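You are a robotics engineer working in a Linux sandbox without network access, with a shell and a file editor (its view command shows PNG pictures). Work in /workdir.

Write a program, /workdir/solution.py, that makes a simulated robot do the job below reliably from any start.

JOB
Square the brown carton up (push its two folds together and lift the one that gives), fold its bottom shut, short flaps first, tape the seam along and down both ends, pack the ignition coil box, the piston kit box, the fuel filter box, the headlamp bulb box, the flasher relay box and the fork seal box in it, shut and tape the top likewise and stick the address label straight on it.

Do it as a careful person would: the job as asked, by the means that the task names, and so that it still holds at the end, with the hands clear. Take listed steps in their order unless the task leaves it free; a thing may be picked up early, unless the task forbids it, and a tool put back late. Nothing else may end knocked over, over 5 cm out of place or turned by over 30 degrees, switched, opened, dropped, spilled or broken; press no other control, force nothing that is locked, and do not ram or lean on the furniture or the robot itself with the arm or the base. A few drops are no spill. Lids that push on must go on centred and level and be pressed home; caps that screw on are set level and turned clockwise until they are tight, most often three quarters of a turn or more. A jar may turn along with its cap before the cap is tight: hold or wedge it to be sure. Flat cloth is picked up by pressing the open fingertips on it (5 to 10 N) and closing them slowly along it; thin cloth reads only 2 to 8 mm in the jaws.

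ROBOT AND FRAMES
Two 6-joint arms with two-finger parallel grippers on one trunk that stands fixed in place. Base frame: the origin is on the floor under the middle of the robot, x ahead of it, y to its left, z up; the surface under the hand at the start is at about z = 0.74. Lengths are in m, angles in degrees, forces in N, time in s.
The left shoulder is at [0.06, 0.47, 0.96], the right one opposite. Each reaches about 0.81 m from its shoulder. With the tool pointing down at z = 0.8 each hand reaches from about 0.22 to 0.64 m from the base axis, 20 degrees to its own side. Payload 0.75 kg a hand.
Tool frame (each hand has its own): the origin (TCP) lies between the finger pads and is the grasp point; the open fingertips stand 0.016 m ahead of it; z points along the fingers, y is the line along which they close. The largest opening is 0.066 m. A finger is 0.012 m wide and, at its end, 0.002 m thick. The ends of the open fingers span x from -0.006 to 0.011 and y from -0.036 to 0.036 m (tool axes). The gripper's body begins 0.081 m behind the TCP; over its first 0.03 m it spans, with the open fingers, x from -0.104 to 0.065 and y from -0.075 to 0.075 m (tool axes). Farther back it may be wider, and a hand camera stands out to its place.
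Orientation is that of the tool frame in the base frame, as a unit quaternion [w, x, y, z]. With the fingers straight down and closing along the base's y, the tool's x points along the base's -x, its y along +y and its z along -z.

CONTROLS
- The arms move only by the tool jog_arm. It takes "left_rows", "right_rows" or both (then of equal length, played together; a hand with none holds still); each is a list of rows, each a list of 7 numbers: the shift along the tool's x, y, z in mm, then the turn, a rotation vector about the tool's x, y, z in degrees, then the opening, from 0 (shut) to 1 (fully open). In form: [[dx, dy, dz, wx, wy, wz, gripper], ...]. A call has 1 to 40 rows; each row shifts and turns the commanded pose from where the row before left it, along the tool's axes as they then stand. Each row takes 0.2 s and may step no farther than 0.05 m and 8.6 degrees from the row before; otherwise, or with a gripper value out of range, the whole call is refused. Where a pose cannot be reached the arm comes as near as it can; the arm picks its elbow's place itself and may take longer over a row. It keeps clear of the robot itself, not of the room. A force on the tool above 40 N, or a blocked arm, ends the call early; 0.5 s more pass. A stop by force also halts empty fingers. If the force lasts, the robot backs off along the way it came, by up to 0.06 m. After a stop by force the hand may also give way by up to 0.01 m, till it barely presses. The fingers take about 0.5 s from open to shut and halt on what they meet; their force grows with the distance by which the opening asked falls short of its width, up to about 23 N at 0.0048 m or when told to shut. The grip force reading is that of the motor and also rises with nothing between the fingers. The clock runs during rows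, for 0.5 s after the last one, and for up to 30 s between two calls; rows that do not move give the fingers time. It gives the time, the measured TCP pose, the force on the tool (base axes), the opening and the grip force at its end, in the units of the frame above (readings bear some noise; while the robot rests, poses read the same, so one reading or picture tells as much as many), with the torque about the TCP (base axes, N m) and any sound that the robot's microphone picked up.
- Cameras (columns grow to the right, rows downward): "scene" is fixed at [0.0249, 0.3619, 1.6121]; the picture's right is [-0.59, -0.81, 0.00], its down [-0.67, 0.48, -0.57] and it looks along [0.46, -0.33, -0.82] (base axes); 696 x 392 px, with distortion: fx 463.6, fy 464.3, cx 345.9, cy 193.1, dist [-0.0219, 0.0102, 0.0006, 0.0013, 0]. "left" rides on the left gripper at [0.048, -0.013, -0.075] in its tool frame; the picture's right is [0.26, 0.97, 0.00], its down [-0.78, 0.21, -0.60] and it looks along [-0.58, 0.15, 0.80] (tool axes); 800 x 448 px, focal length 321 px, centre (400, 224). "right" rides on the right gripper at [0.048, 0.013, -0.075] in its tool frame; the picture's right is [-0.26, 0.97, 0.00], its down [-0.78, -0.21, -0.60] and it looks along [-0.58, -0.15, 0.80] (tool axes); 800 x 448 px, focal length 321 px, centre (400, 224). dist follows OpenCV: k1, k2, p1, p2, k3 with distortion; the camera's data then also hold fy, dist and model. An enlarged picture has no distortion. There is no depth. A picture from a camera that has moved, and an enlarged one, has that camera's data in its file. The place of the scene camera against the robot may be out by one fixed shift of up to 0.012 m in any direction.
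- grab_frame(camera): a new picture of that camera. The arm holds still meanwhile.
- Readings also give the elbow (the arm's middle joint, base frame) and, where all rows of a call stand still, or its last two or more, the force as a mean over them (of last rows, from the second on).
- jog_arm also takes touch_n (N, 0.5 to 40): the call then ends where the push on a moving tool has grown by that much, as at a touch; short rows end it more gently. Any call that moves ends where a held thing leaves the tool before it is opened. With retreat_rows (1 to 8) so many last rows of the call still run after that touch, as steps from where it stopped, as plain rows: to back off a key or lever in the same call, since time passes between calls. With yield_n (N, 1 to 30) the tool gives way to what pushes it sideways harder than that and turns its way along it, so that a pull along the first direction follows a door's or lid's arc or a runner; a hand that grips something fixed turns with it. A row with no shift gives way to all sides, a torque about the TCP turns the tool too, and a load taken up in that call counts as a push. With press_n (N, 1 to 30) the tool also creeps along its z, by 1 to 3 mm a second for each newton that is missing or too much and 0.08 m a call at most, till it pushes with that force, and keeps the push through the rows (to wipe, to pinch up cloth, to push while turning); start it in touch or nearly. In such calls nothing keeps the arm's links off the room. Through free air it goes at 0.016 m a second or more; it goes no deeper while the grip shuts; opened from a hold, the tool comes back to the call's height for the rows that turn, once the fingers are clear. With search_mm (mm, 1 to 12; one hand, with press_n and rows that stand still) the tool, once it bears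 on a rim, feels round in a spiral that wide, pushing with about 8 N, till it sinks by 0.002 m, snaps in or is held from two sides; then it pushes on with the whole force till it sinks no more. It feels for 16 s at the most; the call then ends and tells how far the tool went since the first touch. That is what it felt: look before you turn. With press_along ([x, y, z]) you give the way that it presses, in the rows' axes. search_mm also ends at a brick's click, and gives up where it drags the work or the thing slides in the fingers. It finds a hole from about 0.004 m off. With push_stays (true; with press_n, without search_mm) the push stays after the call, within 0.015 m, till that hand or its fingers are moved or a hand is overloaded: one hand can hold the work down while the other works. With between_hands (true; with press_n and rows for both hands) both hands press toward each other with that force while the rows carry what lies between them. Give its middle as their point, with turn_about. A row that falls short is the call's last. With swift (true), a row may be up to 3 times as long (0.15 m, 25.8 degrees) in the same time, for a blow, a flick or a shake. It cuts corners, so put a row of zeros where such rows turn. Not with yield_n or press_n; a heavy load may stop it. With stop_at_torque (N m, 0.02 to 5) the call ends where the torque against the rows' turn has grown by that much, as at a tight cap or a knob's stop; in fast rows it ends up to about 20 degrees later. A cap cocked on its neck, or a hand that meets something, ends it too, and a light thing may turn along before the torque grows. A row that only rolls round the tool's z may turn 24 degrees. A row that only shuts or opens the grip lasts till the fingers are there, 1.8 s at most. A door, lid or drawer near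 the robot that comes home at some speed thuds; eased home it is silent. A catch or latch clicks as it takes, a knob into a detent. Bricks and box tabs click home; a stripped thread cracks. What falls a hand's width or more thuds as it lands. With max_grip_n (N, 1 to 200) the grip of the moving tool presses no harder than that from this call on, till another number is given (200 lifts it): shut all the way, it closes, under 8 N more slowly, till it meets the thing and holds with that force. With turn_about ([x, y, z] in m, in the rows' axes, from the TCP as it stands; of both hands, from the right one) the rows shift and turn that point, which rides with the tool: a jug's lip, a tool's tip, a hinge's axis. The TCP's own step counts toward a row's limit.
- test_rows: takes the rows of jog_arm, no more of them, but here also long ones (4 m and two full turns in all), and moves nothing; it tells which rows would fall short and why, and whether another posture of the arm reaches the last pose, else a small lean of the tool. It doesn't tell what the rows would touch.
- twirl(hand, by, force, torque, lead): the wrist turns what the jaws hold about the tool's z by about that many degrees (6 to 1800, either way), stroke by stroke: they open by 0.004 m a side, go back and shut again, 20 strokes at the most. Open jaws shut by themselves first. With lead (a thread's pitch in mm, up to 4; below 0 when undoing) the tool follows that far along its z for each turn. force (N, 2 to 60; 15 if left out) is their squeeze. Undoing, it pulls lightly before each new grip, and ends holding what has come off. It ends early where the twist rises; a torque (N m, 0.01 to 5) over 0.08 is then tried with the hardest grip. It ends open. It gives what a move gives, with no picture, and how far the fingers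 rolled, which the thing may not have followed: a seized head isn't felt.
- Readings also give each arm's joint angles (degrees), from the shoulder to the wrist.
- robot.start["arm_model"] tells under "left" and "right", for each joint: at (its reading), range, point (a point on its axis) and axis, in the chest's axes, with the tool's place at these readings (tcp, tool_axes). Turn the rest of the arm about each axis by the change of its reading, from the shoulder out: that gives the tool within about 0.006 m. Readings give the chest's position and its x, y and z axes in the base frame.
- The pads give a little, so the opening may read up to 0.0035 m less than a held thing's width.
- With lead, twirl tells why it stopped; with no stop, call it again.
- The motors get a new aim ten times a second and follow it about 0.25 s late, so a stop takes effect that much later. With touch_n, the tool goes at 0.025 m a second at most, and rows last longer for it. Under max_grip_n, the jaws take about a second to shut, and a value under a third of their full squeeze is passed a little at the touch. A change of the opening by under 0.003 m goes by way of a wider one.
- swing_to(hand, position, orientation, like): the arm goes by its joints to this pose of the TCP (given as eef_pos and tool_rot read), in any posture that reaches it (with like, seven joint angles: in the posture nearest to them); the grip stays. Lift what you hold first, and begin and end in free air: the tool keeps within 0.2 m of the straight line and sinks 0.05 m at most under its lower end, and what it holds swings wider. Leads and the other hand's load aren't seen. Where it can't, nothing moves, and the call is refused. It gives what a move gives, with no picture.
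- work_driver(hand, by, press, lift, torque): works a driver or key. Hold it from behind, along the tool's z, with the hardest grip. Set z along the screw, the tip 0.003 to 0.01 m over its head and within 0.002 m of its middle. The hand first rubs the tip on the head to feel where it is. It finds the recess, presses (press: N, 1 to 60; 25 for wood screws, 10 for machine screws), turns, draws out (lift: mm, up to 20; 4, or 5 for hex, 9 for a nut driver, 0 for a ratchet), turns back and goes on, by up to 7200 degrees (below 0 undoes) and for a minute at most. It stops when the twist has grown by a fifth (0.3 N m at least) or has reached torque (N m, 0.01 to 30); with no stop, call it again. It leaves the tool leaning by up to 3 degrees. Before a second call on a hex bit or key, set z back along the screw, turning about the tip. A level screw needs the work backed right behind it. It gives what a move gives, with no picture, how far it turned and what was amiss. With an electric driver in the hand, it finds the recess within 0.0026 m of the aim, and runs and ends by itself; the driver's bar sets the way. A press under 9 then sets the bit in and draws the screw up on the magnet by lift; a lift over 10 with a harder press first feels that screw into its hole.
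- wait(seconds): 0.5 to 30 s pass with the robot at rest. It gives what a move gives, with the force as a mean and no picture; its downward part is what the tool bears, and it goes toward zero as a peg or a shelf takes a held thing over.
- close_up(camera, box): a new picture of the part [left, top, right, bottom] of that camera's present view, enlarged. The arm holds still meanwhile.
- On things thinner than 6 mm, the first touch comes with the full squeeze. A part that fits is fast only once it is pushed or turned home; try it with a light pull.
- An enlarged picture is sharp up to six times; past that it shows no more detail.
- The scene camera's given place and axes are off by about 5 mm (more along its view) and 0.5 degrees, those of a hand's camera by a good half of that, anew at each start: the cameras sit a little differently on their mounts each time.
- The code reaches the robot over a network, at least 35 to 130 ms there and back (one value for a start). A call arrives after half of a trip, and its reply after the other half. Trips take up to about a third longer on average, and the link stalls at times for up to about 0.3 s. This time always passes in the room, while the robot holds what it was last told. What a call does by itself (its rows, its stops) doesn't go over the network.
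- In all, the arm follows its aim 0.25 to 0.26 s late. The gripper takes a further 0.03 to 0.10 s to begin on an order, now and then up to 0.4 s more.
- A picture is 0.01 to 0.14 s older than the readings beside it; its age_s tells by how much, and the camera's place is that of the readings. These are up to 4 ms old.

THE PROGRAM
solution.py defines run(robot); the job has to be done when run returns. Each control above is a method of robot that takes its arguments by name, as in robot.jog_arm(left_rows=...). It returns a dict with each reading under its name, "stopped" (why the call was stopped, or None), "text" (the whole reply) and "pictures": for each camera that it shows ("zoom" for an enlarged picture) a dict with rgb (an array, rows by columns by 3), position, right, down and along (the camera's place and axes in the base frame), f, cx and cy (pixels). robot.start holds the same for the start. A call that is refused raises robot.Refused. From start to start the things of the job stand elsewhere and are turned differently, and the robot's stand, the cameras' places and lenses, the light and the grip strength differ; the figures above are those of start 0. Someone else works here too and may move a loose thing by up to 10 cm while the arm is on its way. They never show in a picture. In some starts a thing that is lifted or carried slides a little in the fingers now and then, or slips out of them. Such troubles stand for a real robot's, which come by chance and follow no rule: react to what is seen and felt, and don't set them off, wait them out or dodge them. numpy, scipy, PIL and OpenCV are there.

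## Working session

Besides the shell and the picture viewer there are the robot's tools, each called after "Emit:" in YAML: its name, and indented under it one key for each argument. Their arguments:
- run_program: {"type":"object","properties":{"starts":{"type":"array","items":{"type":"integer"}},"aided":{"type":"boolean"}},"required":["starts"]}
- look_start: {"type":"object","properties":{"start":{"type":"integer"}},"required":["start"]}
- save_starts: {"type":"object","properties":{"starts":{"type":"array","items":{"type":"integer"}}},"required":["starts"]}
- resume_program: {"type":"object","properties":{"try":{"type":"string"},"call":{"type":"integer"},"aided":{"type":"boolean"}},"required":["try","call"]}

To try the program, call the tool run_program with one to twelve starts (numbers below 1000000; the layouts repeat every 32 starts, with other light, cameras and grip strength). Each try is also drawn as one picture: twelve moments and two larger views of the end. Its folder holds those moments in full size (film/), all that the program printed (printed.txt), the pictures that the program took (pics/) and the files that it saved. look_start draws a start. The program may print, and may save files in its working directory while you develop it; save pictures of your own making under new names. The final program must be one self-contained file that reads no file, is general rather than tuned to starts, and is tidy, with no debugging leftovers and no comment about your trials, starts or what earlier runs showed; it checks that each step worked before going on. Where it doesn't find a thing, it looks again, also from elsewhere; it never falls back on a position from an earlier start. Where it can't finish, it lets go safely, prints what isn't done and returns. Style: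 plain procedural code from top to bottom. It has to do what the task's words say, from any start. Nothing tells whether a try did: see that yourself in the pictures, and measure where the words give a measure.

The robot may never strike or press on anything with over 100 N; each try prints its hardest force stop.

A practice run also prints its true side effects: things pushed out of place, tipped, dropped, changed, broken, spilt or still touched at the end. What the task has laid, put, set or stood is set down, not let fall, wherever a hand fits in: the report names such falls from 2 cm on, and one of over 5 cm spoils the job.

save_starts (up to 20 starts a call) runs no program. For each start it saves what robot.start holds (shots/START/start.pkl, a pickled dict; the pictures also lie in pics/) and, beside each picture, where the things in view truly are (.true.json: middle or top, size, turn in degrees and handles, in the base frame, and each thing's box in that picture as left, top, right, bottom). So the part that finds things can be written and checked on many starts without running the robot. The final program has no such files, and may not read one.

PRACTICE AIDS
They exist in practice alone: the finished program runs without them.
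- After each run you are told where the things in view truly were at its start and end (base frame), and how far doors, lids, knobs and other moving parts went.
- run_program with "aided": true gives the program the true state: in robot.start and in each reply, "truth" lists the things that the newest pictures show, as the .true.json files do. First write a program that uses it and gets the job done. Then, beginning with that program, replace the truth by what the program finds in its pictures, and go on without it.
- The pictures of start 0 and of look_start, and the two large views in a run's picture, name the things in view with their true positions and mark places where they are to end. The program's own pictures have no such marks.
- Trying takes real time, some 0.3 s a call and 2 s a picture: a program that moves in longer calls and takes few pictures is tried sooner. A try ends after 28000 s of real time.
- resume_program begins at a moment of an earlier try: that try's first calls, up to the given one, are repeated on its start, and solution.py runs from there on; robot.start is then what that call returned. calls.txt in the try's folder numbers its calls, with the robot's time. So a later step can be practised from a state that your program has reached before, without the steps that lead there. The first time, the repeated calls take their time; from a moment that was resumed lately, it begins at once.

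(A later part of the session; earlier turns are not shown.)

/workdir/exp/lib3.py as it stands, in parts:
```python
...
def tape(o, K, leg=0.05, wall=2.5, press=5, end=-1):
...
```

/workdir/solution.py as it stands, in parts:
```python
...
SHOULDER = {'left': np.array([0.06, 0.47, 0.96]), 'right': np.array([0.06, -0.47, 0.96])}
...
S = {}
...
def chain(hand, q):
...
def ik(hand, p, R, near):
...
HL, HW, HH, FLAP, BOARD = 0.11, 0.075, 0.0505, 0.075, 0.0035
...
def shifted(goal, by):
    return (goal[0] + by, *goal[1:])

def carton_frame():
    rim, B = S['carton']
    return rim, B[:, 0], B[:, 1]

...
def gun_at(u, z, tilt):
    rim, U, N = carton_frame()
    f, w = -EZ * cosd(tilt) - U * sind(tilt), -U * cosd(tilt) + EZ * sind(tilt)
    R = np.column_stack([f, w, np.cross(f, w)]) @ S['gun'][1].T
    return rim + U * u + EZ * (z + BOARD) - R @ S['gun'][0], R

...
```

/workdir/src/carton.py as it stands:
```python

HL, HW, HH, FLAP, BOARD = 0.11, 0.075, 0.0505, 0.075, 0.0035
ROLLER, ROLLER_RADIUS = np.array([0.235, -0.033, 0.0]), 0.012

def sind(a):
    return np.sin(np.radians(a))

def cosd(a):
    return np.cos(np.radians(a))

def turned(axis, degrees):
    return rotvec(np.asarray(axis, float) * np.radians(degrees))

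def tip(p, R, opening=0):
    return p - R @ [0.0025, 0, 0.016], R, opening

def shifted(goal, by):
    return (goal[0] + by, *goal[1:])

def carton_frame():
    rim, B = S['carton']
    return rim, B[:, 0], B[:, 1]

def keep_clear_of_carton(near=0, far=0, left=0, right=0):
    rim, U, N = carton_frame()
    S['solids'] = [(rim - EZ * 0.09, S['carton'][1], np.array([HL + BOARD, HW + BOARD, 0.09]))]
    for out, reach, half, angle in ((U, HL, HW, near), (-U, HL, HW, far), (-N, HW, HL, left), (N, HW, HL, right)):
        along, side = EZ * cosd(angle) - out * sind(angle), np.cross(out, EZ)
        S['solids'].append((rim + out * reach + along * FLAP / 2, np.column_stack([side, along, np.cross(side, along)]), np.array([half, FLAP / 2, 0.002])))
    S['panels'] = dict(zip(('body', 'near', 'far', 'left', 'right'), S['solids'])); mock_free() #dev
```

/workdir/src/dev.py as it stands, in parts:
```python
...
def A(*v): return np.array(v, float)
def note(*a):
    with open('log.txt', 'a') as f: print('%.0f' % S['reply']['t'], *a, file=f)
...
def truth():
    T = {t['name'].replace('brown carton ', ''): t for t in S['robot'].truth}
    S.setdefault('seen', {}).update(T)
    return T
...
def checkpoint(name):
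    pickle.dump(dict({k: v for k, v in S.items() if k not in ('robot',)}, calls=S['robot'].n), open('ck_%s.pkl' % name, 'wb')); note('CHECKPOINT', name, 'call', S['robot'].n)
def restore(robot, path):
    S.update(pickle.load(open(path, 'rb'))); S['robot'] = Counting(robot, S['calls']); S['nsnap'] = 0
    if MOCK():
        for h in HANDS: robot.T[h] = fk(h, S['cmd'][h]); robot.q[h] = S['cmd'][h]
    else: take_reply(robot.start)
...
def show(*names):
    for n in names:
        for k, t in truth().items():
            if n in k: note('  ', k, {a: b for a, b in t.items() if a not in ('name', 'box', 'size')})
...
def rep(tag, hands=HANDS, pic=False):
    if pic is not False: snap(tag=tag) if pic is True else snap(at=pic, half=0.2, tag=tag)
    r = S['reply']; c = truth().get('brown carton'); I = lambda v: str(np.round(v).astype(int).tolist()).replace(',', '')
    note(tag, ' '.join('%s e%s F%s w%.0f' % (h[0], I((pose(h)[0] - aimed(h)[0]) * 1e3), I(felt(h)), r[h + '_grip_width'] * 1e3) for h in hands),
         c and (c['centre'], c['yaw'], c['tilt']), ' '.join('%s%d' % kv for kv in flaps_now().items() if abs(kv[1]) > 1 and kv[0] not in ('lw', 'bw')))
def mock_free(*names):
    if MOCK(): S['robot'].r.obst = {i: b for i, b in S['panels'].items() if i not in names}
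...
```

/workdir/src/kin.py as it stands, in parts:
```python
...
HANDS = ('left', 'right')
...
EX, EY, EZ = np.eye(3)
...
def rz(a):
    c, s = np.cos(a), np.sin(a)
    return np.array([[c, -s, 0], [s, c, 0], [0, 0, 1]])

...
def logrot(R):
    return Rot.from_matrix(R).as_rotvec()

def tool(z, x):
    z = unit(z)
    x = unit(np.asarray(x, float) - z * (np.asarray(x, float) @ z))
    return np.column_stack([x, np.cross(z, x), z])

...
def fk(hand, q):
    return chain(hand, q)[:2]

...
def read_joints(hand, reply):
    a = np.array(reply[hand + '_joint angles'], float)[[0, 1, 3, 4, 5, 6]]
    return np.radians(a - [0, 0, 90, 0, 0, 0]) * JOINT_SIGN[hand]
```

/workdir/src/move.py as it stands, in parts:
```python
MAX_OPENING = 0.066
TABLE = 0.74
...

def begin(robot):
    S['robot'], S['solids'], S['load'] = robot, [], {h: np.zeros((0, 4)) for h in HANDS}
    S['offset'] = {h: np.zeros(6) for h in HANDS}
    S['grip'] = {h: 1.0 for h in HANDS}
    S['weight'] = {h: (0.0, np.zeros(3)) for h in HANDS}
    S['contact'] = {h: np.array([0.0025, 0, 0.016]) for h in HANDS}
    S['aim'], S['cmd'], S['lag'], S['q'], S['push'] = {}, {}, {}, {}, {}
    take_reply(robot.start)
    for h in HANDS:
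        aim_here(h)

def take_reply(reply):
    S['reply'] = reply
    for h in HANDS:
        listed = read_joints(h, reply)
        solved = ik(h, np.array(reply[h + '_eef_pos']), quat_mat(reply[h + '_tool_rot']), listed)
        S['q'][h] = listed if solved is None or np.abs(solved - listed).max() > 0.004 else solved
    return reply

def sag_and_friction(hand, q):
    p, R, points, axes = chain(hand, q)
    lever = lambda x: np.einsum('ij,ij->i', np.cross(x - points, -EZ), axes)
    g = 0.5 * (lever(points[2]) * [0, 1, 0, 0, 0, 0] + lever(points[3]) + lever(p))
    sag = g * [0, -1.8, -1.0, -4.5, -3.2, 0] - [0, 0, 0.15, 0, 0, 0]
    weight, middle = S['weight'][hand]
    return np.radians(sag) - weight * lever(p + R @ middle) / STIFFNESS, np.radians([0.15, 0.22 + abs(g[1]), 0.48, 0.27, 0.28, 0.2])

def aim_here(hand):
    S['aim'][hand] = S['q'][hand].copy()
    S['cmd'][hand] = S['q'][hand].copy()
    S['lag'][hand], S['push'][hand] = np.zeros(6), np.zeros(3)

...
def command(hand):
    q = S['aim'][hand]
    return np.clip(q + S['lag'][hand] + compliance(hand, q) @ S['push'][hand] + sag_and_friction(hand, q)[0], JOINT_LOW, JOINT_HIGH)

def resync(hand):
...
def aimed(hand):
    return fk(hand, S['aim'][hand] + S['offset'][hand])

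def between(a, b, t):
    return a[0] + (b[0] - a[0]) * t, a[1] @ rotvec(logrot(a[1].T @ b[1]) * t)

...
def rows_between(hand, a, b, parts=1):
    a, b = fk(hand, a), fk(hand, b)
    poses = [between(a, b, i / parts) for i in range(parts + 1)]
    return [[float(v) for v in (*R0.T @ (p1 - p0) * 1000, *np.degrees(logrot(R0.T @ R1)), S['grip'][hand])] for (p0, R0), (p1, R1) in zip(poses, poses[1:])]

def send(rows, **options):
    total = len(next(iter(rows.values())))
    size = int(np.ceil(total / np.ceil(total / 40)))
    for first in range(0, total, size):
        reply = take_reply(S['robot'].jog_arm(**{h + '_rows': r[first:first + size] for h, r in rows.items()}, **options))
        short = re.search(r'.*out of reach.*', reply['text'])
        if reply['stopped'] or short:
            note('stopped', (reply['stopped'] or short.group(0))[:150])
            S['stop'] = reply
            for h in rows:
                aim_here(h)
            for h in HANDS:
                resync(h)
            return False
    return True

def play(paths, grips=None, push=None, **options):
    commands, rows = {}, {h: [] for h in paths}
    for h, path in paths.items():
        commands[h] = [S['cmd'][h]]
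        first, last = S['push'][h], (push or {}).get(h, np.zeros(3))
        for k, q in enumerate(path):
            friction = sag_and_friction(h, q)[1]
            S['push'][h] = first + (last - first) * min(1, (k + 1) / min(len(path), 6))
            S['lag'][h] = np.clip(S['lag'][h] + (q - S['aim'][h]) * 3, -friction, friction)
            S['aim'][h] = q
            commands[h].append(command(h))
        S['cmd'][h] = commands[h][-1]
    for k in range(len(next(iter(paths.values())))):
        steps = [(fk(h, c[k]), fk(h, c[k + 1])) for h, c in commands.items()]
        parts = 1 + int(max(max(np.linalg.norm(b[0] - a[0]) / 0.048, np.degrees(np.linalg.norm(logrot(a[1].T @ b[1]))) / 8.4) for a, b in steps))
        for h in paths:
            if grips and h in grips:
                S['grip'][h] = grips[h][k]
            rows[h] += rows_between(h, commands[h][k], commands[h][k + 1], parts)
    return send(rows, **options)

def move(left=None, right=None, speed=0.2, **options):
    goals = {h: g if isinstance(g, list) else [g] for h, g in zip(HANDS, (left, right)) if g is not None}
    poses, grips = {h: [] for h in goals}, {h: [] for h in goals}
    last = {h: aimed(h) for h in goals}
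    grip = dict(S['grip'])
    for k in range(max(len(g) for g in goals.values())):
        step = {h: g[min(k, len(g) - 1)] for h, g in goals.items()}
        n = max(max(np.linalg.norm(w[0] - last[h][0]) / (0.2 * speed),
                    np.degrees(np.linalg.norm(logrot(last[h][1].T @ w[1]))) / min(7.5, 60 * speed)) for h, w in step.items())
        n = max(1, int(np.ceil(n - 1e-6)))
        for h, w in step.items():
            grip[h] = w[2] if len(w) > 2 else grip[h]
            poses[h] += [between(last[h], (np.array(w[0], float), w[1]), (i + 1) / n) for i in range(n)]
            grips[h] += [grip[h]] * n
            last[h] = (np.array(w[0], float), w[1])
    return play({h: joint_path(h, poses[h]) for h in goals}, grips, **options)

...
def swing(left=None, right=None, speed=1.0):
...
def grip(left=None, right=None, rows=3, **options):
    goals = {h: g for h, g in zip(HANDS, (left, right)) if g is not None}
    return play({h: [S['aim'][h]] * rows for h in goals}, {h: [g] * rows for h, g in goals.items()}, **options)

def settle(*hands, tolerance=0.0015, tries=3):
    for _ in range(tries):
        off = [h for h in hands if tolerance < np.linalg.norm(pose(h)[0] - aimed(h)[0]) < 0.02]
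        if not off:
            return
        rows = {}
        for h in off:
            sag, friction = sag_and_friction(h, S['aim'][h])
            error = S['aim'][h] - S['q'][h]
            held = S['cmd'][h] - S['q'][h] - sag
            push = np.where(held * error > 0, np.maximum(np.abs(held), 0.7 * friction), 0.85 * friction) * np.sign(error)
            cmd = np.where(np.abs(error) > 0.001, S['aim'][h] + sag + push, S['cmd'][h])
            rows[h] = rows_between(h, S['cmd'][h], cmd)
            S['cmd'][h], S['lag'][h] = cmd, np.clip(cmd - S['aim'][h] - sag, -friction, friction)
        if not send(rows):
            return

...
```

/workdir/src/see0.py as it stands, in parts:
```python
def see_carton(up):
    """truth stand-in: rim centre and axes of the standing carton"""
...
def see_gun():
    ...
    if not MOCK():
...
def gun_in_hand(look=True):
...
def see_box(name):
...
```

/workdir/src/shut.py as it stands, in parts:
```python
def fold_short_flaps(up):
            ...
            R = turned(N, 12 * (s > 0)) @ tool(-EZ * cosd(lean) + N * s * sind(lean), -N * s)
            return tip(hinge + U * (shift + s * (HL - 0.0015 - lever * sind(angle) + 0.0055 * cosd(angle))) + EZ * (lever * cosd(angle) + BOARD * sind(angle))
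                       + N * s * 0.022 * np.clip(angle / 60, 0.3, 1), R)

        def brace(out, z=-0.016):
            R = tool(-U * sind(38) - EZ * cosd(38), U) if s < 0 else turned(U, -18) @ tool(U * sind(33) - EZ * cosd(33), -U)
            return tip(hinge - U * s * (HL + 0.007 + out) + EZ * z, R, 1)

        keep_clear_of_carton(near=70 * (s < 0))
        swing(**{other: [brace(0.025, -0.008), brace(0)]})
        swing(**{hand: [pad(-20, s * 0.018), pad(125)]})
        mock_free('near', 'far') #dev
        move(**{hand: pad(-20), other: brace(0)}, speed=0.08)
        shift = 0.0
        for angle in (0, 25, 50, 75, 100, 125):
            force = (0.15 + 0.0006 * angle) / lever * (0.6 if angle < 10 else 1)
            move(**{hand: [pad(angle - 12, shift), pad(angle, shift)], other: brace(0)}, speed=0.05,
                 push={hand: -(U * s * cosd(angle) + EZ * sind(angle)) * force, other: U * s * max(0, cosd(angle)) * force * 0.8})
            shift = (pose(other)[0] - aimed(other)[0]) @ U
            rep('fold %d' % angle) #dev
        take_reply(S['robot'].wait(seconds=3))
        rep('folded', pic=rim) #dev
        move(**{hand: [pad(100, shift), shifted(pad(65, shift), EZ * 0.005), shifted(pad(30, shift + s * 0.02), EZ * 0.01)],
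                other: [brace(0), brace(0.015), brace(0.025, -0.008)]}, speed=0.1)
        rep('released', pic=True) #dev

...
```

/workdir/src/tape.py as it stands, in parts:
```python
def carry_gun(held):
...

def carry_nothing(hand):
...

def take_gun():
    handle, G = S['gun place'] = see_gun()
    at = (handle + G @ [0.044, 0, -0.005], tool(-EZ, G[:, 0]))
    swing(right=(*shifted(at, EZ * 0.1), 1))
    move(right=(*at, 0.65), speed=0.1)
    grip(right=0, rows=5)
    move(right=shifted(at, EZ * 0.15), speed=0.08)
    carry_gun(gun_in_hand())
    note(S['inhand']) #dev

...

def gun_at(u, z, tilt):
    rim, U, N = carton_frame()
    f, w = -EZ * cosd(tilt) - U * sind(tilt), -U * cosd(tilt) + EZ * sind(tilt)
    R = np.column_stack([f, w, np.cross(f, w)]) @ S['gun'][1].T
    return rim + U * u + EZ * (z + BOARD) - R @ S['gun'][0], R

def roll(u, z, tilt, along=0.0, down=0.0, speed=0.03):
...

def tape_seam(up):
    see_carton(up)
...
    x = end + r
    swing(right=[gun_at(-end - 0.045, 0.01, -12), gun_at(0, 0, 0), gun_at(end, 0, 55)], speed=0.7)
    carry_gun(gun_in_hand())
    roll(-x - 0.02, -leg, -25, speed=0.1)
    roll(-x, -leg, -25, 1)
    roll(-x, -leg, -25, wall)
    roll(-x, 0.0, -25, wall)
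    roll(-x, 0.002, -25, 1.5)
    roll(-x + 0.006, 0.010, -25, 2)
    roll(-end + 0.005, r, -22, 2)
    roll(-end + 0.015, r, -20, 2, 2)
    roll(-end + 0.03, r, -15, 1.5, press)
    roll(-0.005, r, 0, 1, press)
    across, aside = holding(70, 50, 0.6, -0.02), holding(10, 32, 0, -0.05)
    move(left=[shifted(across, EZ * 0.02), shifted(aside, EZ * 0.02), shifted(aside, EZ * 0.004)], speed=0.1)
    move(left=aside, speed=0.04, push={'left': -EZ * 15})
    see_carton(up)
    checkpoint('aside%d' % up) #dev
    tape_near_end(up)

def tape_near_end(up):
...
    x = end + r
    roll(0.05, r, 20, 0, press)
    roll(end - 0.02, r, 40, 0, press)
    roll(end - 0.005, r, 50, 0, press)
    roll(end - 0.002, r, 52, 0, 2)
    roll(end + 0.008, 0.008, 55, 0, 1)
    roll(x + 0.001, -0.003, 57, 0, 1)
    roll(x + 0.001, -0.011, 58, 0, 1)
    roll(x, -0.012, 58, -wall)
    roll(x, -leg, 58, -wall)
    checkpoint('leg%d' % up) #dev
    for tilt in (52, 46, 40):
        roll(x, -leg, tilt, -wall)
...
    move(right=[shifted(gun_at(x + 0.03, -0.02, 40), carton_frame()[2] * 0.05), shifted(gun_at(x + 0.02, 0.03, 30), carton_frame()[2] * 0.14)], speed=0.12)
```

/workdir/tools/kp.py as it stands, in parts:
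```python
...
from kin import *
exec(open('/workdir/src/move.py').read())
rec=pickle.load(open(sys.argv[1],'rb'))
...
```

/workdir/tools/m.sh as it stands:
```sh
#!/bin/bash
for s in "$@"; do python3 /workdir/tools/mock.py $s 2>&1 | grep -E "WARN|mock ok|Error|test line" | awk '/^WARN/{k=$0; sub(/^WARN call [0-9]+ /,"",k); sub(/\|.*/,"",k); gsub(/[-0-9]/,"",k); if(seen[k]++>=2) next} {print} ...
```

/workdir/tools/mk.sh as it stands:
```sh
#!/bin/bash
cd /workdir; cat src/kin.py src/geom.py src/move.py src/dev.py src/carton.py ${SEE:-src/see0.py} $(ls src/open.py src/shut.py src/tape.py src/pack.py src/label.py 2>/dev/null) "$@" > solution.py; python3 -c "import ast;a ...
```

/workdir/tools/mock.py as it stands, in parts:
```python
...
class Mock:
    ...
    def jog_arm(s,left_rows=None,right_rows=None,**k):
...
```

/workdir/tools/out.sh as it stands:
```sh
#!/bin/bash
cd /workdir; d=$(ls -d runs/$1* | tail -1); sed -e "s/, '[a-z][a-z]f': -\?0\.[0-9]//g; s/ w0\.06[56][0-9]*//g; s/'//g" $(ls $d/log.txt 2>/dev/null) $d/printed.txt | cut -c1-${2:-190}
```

```bash
cd /workdir && tools/out.sh 058 170 | cut -c1-110 | grep -v gun; f=($(ls runs/058_start3/s0*)); n=${#f[@]}; python3 tools/montage.py view/a.png 2 1 ${f[@]:$((n-2)):2}
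```

```text
211 u-146 z-50 t-25 true [ 0 -3 -1] rigid [ 0 -3  0] felt [ 0.2  0.4 -0.6] hh[-12  -1 -33] incl 42 pry -1 ([0.
212 u-126 z-50 t-25 true [-1 -1 -5] rigid [ 1 -2 -3] felt [1.3 1.4 0.1] hh[-12   0 -33] incl 42 pry -1 ([0.431
213 u-126 z-50 t-25 true [-1 -2 -9] rigid [ 8 -3 -1] felt [5.1 1.5 0.4] hh[-12   2 -32] incl 42 pry 2 ([0.431,
213 SOUND heard: rip, rip
216 u-126 z0 t-25 true [ 0 -2 -6] rigid [12 -3  4] felt [4.3 0.6 0.7] hh[-12   2 -33] incl 42 pry 3 ([0.431, 0
216 u-126 z2 t-25 true [ 3 -4 -1] rigid [10 -5  5] felt [ 0.  -0.5 -1.1] hh[-12   1 -33] incl 42 pry 1 ([0.431
217 u-120 z10 t-25 true [ 2 -3 -1] rigid [ 8 -5  4] felt [ 0.7 -1.7 -2. ] hh[-12   1 -33] incl 42 pry 1 ([0.43
219 u-108 z12 t-22 true [18 -6 -1] rigid [20 -7  3] felt [-0.6 -0.1 -0.8] hh[-11   0 -32] incl 42 pry -0 ([0.4
220 u-98 z12 t-20 true [14 -4 -1] rigid [16 -6  2] felt [-0.1  0.7 -2. ] hh[-12   0 -33] incl 42 pry -0 ([0.43
220 SOUND heard: rip
222 u-84 z12 t-15 true [7 0 0] rigid [ 6 -1  1] felt [ 0.6 -0.1 -6.9] hh[-12   0 -33] incl 42 pry -1 ([0.431, 
222 SOUND heard: rip, rip, rip
227 u-5 z12 t0 true [ 1  2 -1] rigid [ 1 -1  0] felt [ 0.8  0.9 -5.9] hh[-12   0 -34] incl 43 pry -1 ([0.431, 
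231 CHECKPOINT aside-1 call 139
231 SOUND heard: rip, rip, rip
236 u50 z12 t20 true [-3  2 -2] rigid [-4 -2 -1] felt [ 0.9  0.2 -5.3] hh[-12   0 -34] incl 42 pry -1 ([0.433,
236 SOUND heard: rip, rip, rip
240 u94 z12 t40 true [-3  2 -2] rigid [ 0  1 -4] felt [ 0.6  0.3 -5.1] hh[-12   1 -35] incl 42 pry 0 ([0.433, 
243 u108 z12 t50 true [ 1  2 -3] rigid [ 2  0 -5] felt [ 0.4  0.  -5.5] hh[-12   1 -36] incl 42 pry -0 ([0.433
244 u112 z12 t52 true [ 1  3 -2] rigid [ 2  0 -4] felt [-0.   0.5 -0.9] hh[-13   0 -35] incl 42 pry -0 ([0.433
245 u122 z8 t55 true [-1  1  2] rigid [ 0 -1  0] felt [-0.3  1.5 -0.4] hh[-13   0 -35] incl 42 pry -0 ([0.433,
247 u126 z-3 t57 true [0 2 2] rigid [-1 -1  1] felt [-0.2  1.5 -0.4] hh[-13  -1 -35] incl 43 pry -1 ([0.433, 0
248 u126 z-11 t58 true [-1  2 -1] rigid [ 0 -2 -3] felt [-0.1  0.8 -1. ] hh[-12   0 -35] incl 42 pry -1 ([0.43
248 SOUND heard: rip
248 u126 z-12 t58 true [ 1  4 -8] rigid [-7 -4 -1] felt [-5.2  2.7 -0.9] hh[-13  -2 -35] incl 44 pry -4 ([0.43
248 SOUND heard: rip
250 u126 z-50 t58 true [ 1  8 -3] rigid [-10  -2   7] felt [-4.8  1.9 -0.7] hh[-14  -4 -35] incl 44 pry -6 ([0
250 CHECKPOINT leg-1 call 157
252 u126 z-50 t52 true [ 3 12 -7] rigid [-15  -4   6] felt [-4.   1.5 -1.1] hh[-14  -3 -34] incl 46 pry -7 ([0
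252 SOUND heard: snap
253 u126 z-50 t46 true [ 2 12 -6] rigid [-17  -4   6] felt [-4.2  2.3 -1.3] hh[-14  -4 -34] incl 46 pry -7 ([0
254 u126 z-50 t40 true [ 4 11 -5] rigid [-16  -4   5] felt [-4.5  1.6 -2. ] hh[-14  -4 -33] incl 46 pry -7 ([0
256 u140 z-50 t40 true [15  8 -6] rigid [-3 -4  3] felt [-0.6  1.8 -1.8] hh[-13  -4 -34] incl 45 pry -7 ([0.43
257 u160 z-50 t40 true [15  9 -5] rigid [-2 -4  3] felt [ 0.   0.7 -1. ] hh[-13  -3 -34] incl 45 pry -6 ([0.43
259 stopped stopped in row 5 (right hand): the force on the tool passed its limit at 40 N (the readings are fr
Traceback (most recent call last):
  File "solution.py", line 644, in run
    swing(right=lowering(droop, 0.06), speed=0.7)
    ~~~~~^^^^^^^^^^^^^^^^^^^^^^^^^^^^^^^^^^^^^^^^
  File "solution.py", line 290, in swing
    path = [q - S[offset][hand] for q in joint_steps(route(hand, start, end), 0.09 * speed)]
                                                       ~~~~~^^^^^^^^^^^^^^^^^^
  File "solution.py", line 277, in route
    raise ValueError(no free way for the %s hand % hand)
ValueError: no free way for the right hand
```

View /workdir/view/a.png

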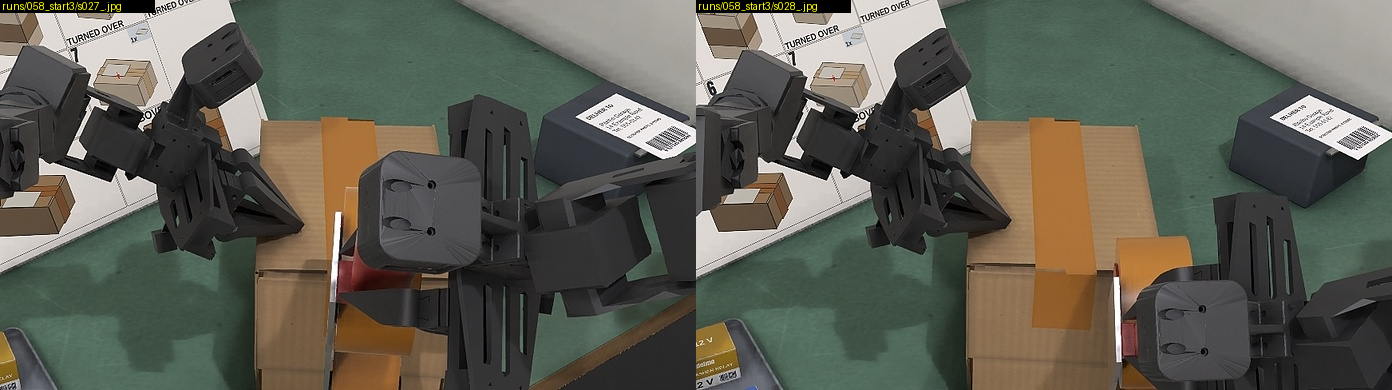

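```bash
cd /workdir && grep stopped runs/058_start3/log.txt; ls runs/058_start3/film; tail -4 runs/058_start3/calls.txt; python3 tools/montage.py view/a.png 2 0.9 runs/058_start3/film/1[01]*; cat > /tmp/t.py <<'E'
import sys; sys.path.insert(0,'/workdir/tools')
src=open('/workdir/solution.py').read(); exec(src)
S.update(pickle.load(open('/workdir/runs/058_start3/ck_leg-1.pkl','rb')))
x=HL+BOARD+0.012; q=S['aim']['right']; N=carton_frame()[2]
W=[gun_at(x,-0.05,58),gun_at(x,-0.05,40),gun_at(x+0.035,-0.05,40),shifted(gun_at(x + 0.03, -0.02, 40), N * 0.05), shifted(gun_at(x + 0.02, 0.03, 30), N * 0.14)]
for w in W:
    q=ik('right',*w,q); c=chain('right',q); print(w[0],np.degrees(q).round(),'wrist',c[2][3],np.linalg.norm(c[2][3]-SHOULDER['right']).round(3),'elbow',c[2][2])
E
python3 /tmp/t.py
```

```text
259 stopped stopped in row 5 (right hand): the force on the tool passed its limit at 40 N (the readings are from after the stop); the commanded pose is now the me
00_201s.png
01_201s.png
02_201s.png
03_201s.png
04_209s.png
05_222s.png
06_222s.png
07_231s.png
08_244s.png
09_257s.png
10_257s.png
11_260s.png
168 258.8 s jog_arm
169 259.6 s swing_to
170 260.4 s swing_to
171 260.4 s close_up
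[0.17  0.129 1.005] [ 97.  52. -50. -68.  87.  24.] wrist [-0.013  0.099  1.081] 0.586 elbow [ 0.025 -0.198  1.096]
[0.209 0.099 1.046] [ 91.  35. -33. -55.  76.  31.] wrist [0.051 0.051 1.158] 0.558 elbow [ 0.056 -0.248  1.171]
[0.181 0.12  1.046] [ 94.  42. -44. -55.  81.  28.] wrist [0.023 0.073 1.158] 0.579 elbow [ 0.043 -0.226  1.144]
[0.155 0.077 1.076] [ 97.  31. -30. -56.  82.  32.] wrist [-0.004  0.03   1.188] 0.553 elbow [ 0.034 -0.268  1.188]
[ 0.134 -0.02   1.141] [100.   7. -10. -49.  82.  37.] wrist [-0.007 -0.08   1.268] 0.501 elbow [ 0.044 -0.375  1.25 ]
```

View /workdir/view/a.png

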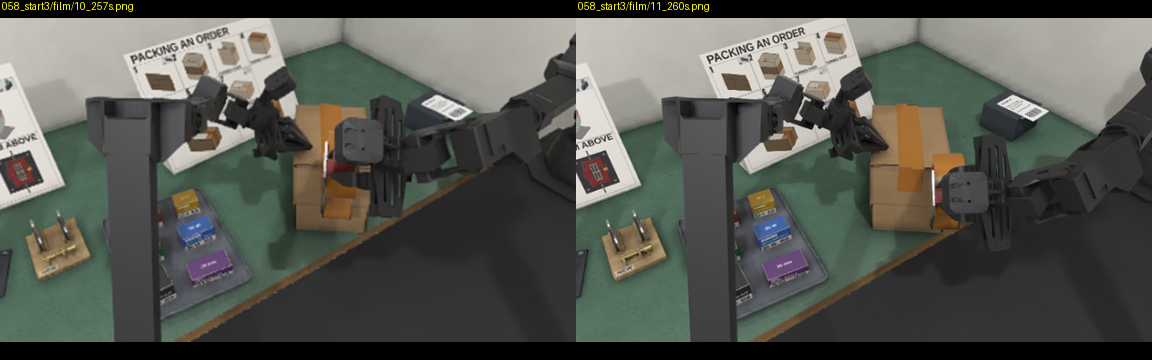

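```bash
cd /workdir
python3 - <<'E'
s=open('/workdir/src/move.py').read()
a=s.index("def send("); b=s.index("def move(")
s=s[:a]+'''def send(rows, **options):
    """Plays the rows; gives None, or the number of the row in which the robot stopped."""
    total = len(next(iter(rows.values())))
    size = int(np.ceil(total / np.ceil(total / 40)))
    for first in range(0, total, size):
        reply = take_reply(S['robot'].jog_arm(**{h + '_rows': r[first:first + size] for h, r in rows.items()}, **options))
        why = reply['stopped'] or ''.join(re.findall(r'.*out of reach.*', reply['text']))
        if why:
            note('stopped', why[:150]) #dev
            S['stop'] = why
            for h in rows:
                aim_here(h)
            for h in HANDS:
                resync(h)
            row = re.search(r'row (\\d+)', why)
            return first + (int(row.group(1)) - 1 if row else 0)

def play(paths, grips=None, push=None, again=True, **options):
    commands, rows, step_of_row = {}, {h: [] for h in paths}, []
    grips = grips or {h: [S['grip'][h]] * len(path) for h, path in paths.items()}
    for h, path in paths.items():
        commands[h] = [S['cmd'][h]]
        first, last = S['push'][h], (push or {}).get(h, np.zeros(3))
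        for k, q in enumerate(path):
            friction = sag_and_friction(h, q)[1]
            S['push'][h] = first + (last - first) * min(1, (k + 1) / min(len(path), 6))
            S['lag'][h] = np.clip(S['lag'][h] + (q - S['aim'][h]) * 3, -friction, friction)
            S['aim'][h] = q
            commands[h].append(command(h))
        S['cmd'][h] = commands[h][-1]
    for k in range(len(next(iter(paths.values())))):
        steps = [(fk(h, c[k]), fk(h, c[k + 1])) for h, c in commands.items()]
        parts = 1 + int(max(max(np.linalg.norm(b[0] - a[0]) / 0.048, np.degrees(np.linalg.norm(logrot(a[1].T @ b[1]))) / 8.4) for a, b in steps))
        step_of_row += [k] * parts
        for h in paths:
            S['grip'][h] = grips[h][k]
            rows[h] += rows_between(h, commands[h][k], commands[h][k + 1], parts)
    row = send(rows, **options)
    if row is None or 'as was asked' in S['stop']:
        return row is None
    if 'left the' in S['stop'] or not again:
        raise Trouble(S['stop'])
    k = step_of_row[min(row, len(step_of_row) - 1)]
    lead_in = {h: list(np.linspace(S['aim'][h], path[k], 6)[1:]) for h, path in paths.items()}
    rest = {h: lead_in[h] + [q for a, b in zip(path[k:], path[k + 1:]) for q in ((a + b) / 2, b)] for h, path in paths.items()}
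    return play(rest, {h: [g[k]] * 5 + list(np.repeat(g[k + 1:], 2)) for h, g in grips.items()}, push, again=False, **options)

'''+s[b:]
s=s.replace("raise ValueError(","raise Trouble(").replace("def begin(robot):","class Trouble(Exception):\n    pass\n\ndef begin(robot):")
s=s.replace("        if not send(rows):\n","        if send(rows) is not None:\n")
s=s.replace("S['grip'][hand])] for (p0, R0)","S['grip'][hand])] for (p0, R0)")
open('/workdir/src/move.py','w').write(s)
s=open('/workdir/src/dev.py').read()
s=s.replace("            return r\n","""            for h in HANDS:
                if h + '_force' in r and np.linalg.norm(r[h + '_force']) > 24 and name == 'jog_arm' and h + '_rows' in k: note('READS', h, r[h + '_force'], 'stretch %.3f' % np.linalg.norm(chain(h, read_joints(h, r))[2][3] - SHOULDER[h]))
            return r
""")
open('/workdir/src/dev.py','w').write(s)

s=open('/workdir/src/tape.py').read()
a=s.index("def take_gun"); b=s.index("def gun_at")
s=s[:a]+'''def about_the_nose(droop, in_jaws, lift=0.0):
    handle, G = S['gun place']
    return handle + G @ NOSE + G @ turned(EY, droop) @ (in_jaws - NOSE) + EZ * lift, tool(-EZ, G[:, 0])

def take_gun():
    S['gun place'] = see_gun()
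    in_jaws = np.array([0.044, 0, -0.005])
    swing(right=(*about_the_nose(0, in_jaws, 0.1), 1))
    move(right=(*about_the_nose(0, in_jaws), 0.65), speed=0.1)
    grip(right=0, rows=7, max_grip_n=9)
    rep('light grip') #dev
    move(right=[about_the_nose(a, in_jaws) for a in np.linspace(0, 52, 7)], speed=0.08)
    gun_in_hand(); rep('drooped ' + S['inhand']) #dev
    grip(right=0, rows=4, max_grip_n=200)
    move(right=about_the_nose(52, in_jaws, 0.06), speed=0.08)
    carry_gun(gun_in_hand())
    note(S['inhand']) #dev

def put_gun_back():
    roller, held = S['gun']
    droop = np.degrees(np.arctan2(held[2, 0], held[0, 0]))
    in_jaws = ROLLER - held.T @ roller
    swing(right=about_the_nose(droop, in_jaws, 0.06), speed=0.7)
    move(right=about_the_nose(droop, in_jaws, 0.004), speed=0.08)
    carry_nothing('right')
    move(right=[about_the_nose(a, in_jaws) for a in np.linspace(droop, 8, 6)], speed=0.06)
    move(right=about_the_nose(0, in_jaws, -0.004), speed=0.02, touch_n=6)
    grip(right=0.65, rows=4)
    move(right=about_the_nose(0, in_jaws, 0.1), speed=0.1)
    rep('gun back', pic=True); show('gun') #dev

'''+s[b:]
s=s.replace("""    roll(-x + 0.006, 0.010, -25, 2)
    roll(-end + 0.005, r, -22, 2)
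    roll(-end + 0.015, r, -20, 2, 2)
    roll(-end + 0.03, r, -15, 1.5, press)""","""    roll(-x + 0.006, 0.010, -25, 1.6)
    roll(-end + 0.005, r, -22, 1.2)
    roll(-end + 0.016, r, -20, 1.2, 2)
    roll(-end + 0.03, r, -15, 1, press)""")
s=s.replace("def tape_near_end(up):\n    end, r, leg, wall, press = HL + BOARD, ROLLER_RADIUS, 0.05, 5.5, 7","def tape_near_end(up):\n    end, r, leg, wall, press = HL + BOARD, ROLLER_RADIUS, 0.05, 5, 7")
s=s.replace(", 58,",", 60,").replace("(52, 46, 40)","(53, 46, 40)")
s=s.replace("""    roll(x + 0.035, -leg, 40)
""","").replace("shifted(gun_at(x + 0.03, -0.02, 40), carton_frame()[2] * 0.05), shifted(gun_at(x + 0.02, 0.03, 30), carton_frame()[2] * 0.14)], speed=0.12","gun_at(x + 0.02, -0.02, 35), shifted(gun_at(x + 0.015, 0.04, 25), carton_frame()[2] * 0.06), shifted(gun_at(0.08, 0.05, 15), carton_frame()[2] * 0.14)], speed=0.08")
open('/workdir/src/tape.py','w').write(s)
s=open('/workdir/src/carton.py').read()
s=s.replace("ROLLER, ROLLER_RADIUS = np.array([0.235, -0.033, 0.0]), 0.012","ROLLER, NOSE, ROLLER_RADIUS = np.array([0.235, -0.033, 0.0]), np.array([0.245, 0, -0.029]), 0.012")
s+='''
def brace(hand, out=0.0, z=-0.019, carton=None):
    """Open fingertips against an end wall: the left hand's on the near one, the right hand's on the far one."""
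    rim, B = carton or S['carton']
    if hand == 'left':
        return tip(rim + B @ [HL + 0.007 + out, 0, z], B @ tool([-sind(38), 0, -cosd(38)], EX), 1)
    return tip(rim + B @ [-HL - 0.007 - out, 0, z], B @ turned(EX, -18) @ tool([sind(33), 0, -cosd(33)], -EX), 1)

def slide_carton(up, place, yaw, squeeze):
    see_carton(up)
    rim, U, N = carton_frame()
    keep_clear_of_carton()
    goal = (np.append(place, rim[2]), rz(np.radians(yaw)))
    for hand in HANDS[::-1]:
        swing(**{hand: [brace(hand, 0.025, -0.011), brace(hand, carton=goal)]})
    mock_free('near', 'far', 'left', 'right', 'body') #dev
    move(**{h: brace(h, 0.003) for h in HANDS}, speed=0.08)
    for t in (0, 0.33, 0.67, 1):
        stage = between(S['carton'], goal, t)
        move(**{h: brace(h, carton=stage) for h in HANDS}, speed=0.05, push={'left': -stage[1][:, 0] * squeeze, 'right': stage[1][:, 0] * squeeze})
        rep('slide') #dev
    S['carton'] = goal
    move(**{h: [brace(h), brace(h, 0.015), brace(h, 0.025, -0.011)] for h in HANDS}, speed=0.06)
'''
open('/workdir/src/carton.py','w').write(s)
s=open('/workdir/src/shut.py').read()
a=s.index("        def brace(out"); b=s.index("        keep_clear_of_carton(near=70 * ")
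s=s[:a]+s[b:]
s=s.replace("brace(0.025, -0.008)","brace(other, 0.025, -0.011)").replace("brace(0.015)","brace(other, 0.015)").replace("brace(0)","brace(other)")
open('/workdir/src/shut.py','w').write(s)
E
cat > src/pack.py <<'E'

BOXES = {'piston kit box': ((0.058, 0.055, 0.042), (-0.068, -0.038, 0.007)),
         'fuel filter box': ((0.070, 0.036, 0.036), (-0.068, 0.033, 0.007)),
         'flasher relay box': ((0.050, 0.040, 0.038), (0.068, -0.038, 0.007)),
         'headlamp bulb box': ((0.068, 0.038, 0.038), (0.068, 0.031, 0.007)),
         'ignition coil box': ((0.095, 0.050, 0.040), (0.0, 0.019, 0.0035)),
         'fork seal box': ((0.080, 0.044, 0.024), (0.0, 0.021, 0.0435))}

def turn_over(place, yaw):
    see_carton(-1)
    rim, B = S['carton']
    start, end = (rim - EZ * 0.07, B), (np.append(place, TABLE + BOARD + 0.07), rz(np.radians(yaw)))

    def hold(hand, t, height, roll, out=0.0):
        (middle, B), s = between(start, end, t), 1 if hand == 'right' else -1
        pitch = 32 * cosd(roll)
        K = B @ turned(EY, S['way'] * roll)
        return tip(np.append(middle[:2], height) + K[:, 1] * s * (HW + BOARD + 0.006 * abs(sind(pitch)) + out), K @ tool([0, -s * cosd(pitch), -sind(pitch)], EZ), 1)

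    S.setdefault('way', 1)
    stages = [(0, start[0][2], 0), (0, 0.91, 0)] + [(roll / 180, 0.91, roll) for roll in range(15, 181, 15)] + [(1, end[0][2] - 0.001, 180)]
    keep_clear_of_carton(90, 90, 90, 90)
    for hand in HANDS:
        swing(**{hand: [hold(hand, 0, start[0][2] + 0.03, 0, 0.03)] + [hold(hand, *stage) for stage in stages]})
    mock_free('near', 'far', 'left', 'right', 'body') #dev
    move(**{h: [hold(h, *stages[0], 0.015), hold(h, *stages[0], 0.003)] for h in HANDS}, speed=0.06)
    for part, speed in ((stages[:1], 0.02), (stages[1:2], 0.08), (stages[2:8], 0.1), (stages[8:14], 0.1), (stages[14:], 0.06)):
        squeeze = between(start, end, part[-1][0])[1][:, 1] * 7
        move(**{h: [hold(h, *stage) for stage in part] for h in HANDS}, speed=speed, push={'left': squeeze, 'right': -squeeze})
        rep('flip', pic=True) #dev
    S['carton'] = (np.append(place, TABLE + BOARD + 2 * HH), end[1])
    move(**{h: [hold(h, *stages[-1], 0.0), hold(h, *stages[-1], 0.015), hold(h, 1, 0.87, 180, 0.03)] for h in HANDS}, speed=0.06)
    keep_clear_of_carton()
    swing(right=(np.array([0.28, -0.3, 1.0]), tool(-EZ, -EX), 1))
    rep('flipped', pic=True) #dev

def pack(name):
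    (length, width, height), (u, n, floor) = BOXES[name]
    side, tilt, lean = np.sign(n), 20 * np.sign(u), 25
    in_hand = np.array([abs(n) - 0.025, 0, height / 2 + 0.002])
    jaws = tool([-sind(lean), 0, -cosd(lean)], EX)
    holding_box = lambda middle, axes, opening=0: (middle + axes @ in_hand, axes @ jaws, opening)
    see_carton(1)
    rim, B = S['carton']
    keep_clear_of_carton()
    middle, yaw = see_box(name)
    axes = max((rz(yaw), rz(yaw + np.pi)), key=lambda a: a[:, 0] @ (-B[:, 1] * side - EX * 0.9))
    wide, loose = min(1, (width + 0.02) / MAX_OPENING), min(1, (width + 0.007) / MAX_OPENING)
    swing(left=[holding_box(middle + EZ * 0.07, axes, wide), holding_box(middle, axes)])
    move(left=holding_box(middle, axes, wide), speed=0.08)
    grip(left=0, rows=4)
    move(left=holding_box(middle + EZ * 0.07, axes), speed=0.12)
    rep('lifted', ['left']) #dev
    S['load']['left'] = np.array([(*(jaws.T @ (np.array([a, 0, 0]) - in_hand)), 0.03) for a in (-length / 2 + 0.02, length / 2 - 0.02)])

    def inside(u, n, z, tilt):
        return holding_box(np.append(rim[:2], TABLE + z) + B @ [u, n, 0], B @ turned(EY, -tilt) @ rz(-side * np.pi / 2))

    low = floor + height / 2 * cosd(tilt) + width / 2 * abs(sind(tilt))
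    u -= np.sign(u) * (height / 2 * abs(sind(tilt)) + width / 2 * (1 - cosd(tilt)))
    way_in = [inside(0.04, 0, 0.225, -20), inside(0.02, n * 0.5, 0.165, -10), inside(u * 0.4, n, 0.12, tilt * 0.5), inside(u, n, max(low + 0.015, 0.075), tilt), inside(u, n, low + 0.002, tilt)]
    swing(left=way_in, speed=0.8)
    move(left=way_in[1:-1], speed=0.1)
    rep('in', ['left']) #dev
    move(left=way_in[-1], speed=0.04)
    rep('down', ['left'], pic=rim); show(name) #dev
    grip(left=loose, rows=4)
    S['load']['left'] = np.zeros((0, 4))
    move(left=[(*w[:2], loose) for w in way_in[-2::-1]], speed=0.12)
    rep('out', ['left'], pic=rim) #dev
    t = truth().get(name); t and note('   ', name, ((A(*t['centre']) - rim) @ B * 1e3).round(), t['yaw'], t['tilt']) #dev
E
cat > exp/e33.py <<'E'
def run(robot):
    restore(robot, '/workdir/runs/058_start3/ck_leg-1.pkl')
    end, r, leg, wall = HL + BOARD, ROLLER_RADIUS, 0.05, 5; x = end + r
    for tilt in (53, 46, 40): roll(x, -leg, tilt, -wall)
    roll(x + 0.015, -leg, 40)
    move(right=[gun_at(x + 0.02, -0.02, 35), shifted(gun_at(x + 0.015, 0.04, 25), carton_frame()[2] * 0.06), shifted(gun_at(0.08, 0.05, 15), carton_frame()[2] * 0.14)], speed=0.08)
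    move(left=shifted(aimed('left'), EZ * 0.04)); put_gun_back(); checkpoint('taped')
    S['way'] = WAY
    turn_over([0.38, 0.015], 138); checkpoint('flipped')
    for name in BOXES: pack(name)
    checkpoint('packed')
    slide_carton(1, [0.39, -0.05], 147, 6); checkpoint('slid')
E
for w in 1 -1; do echo "WAY=$w" > /tmp/w.py; tools/mk.sh /tmp/w.py exp/e33.py; tools/m.sh 3 | grep -v 'table'; done
```

```text
WARN call 15 {'right limit': -1, 'right q5': -7} | turn_over swing(**{hand: [hold(hand, 0, start[0][2] + 0.03, 0, 0.03)] + [hold(ha
Error Trouble('right hand cannot reach [ 0.311 -0.146  0.873] [[0.32, 0.42, 0.85], [0.8, -0.6, 0.0], [0.51, 0.68, -0.53]] [  52.    9.   54.   -2.  -31. -179.]') [('turn_over', 'move(**{h: [hold(h, *stages[0], 0.015), hold(h, *stages[0], 0.003)] fo'), ('joint_path', "raise Trouble('%s hand cannot reach %s %s %s' % (hand, np.round(p, 3),")]
WARN call 15 {'right limit': -1, 'right q5': -7} | turn_over swing(**{hand: [hold(hand, 0, start[0][2] + 0.03, 0, 0.03)] + [hold(ha
Error Trouble('right hand cannot reach [ 0.311 -0.146  0.873] [[0.32, 0.42, 0.85], [0.8, -0.6, 0.0], [0.51, 0.68, -0.53]] [  52.    9.   54.   -2.  -31. -179.]') [('turn_over', 'move(**{h: [hold(h, *stages[0], 0.015), hold(h, *stages[0], 0.003)] fo'), ('joint_path', "raise Trouble('%s hand cannot reach %s %s %s' % (hand, np.round(p, 3),")]
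```

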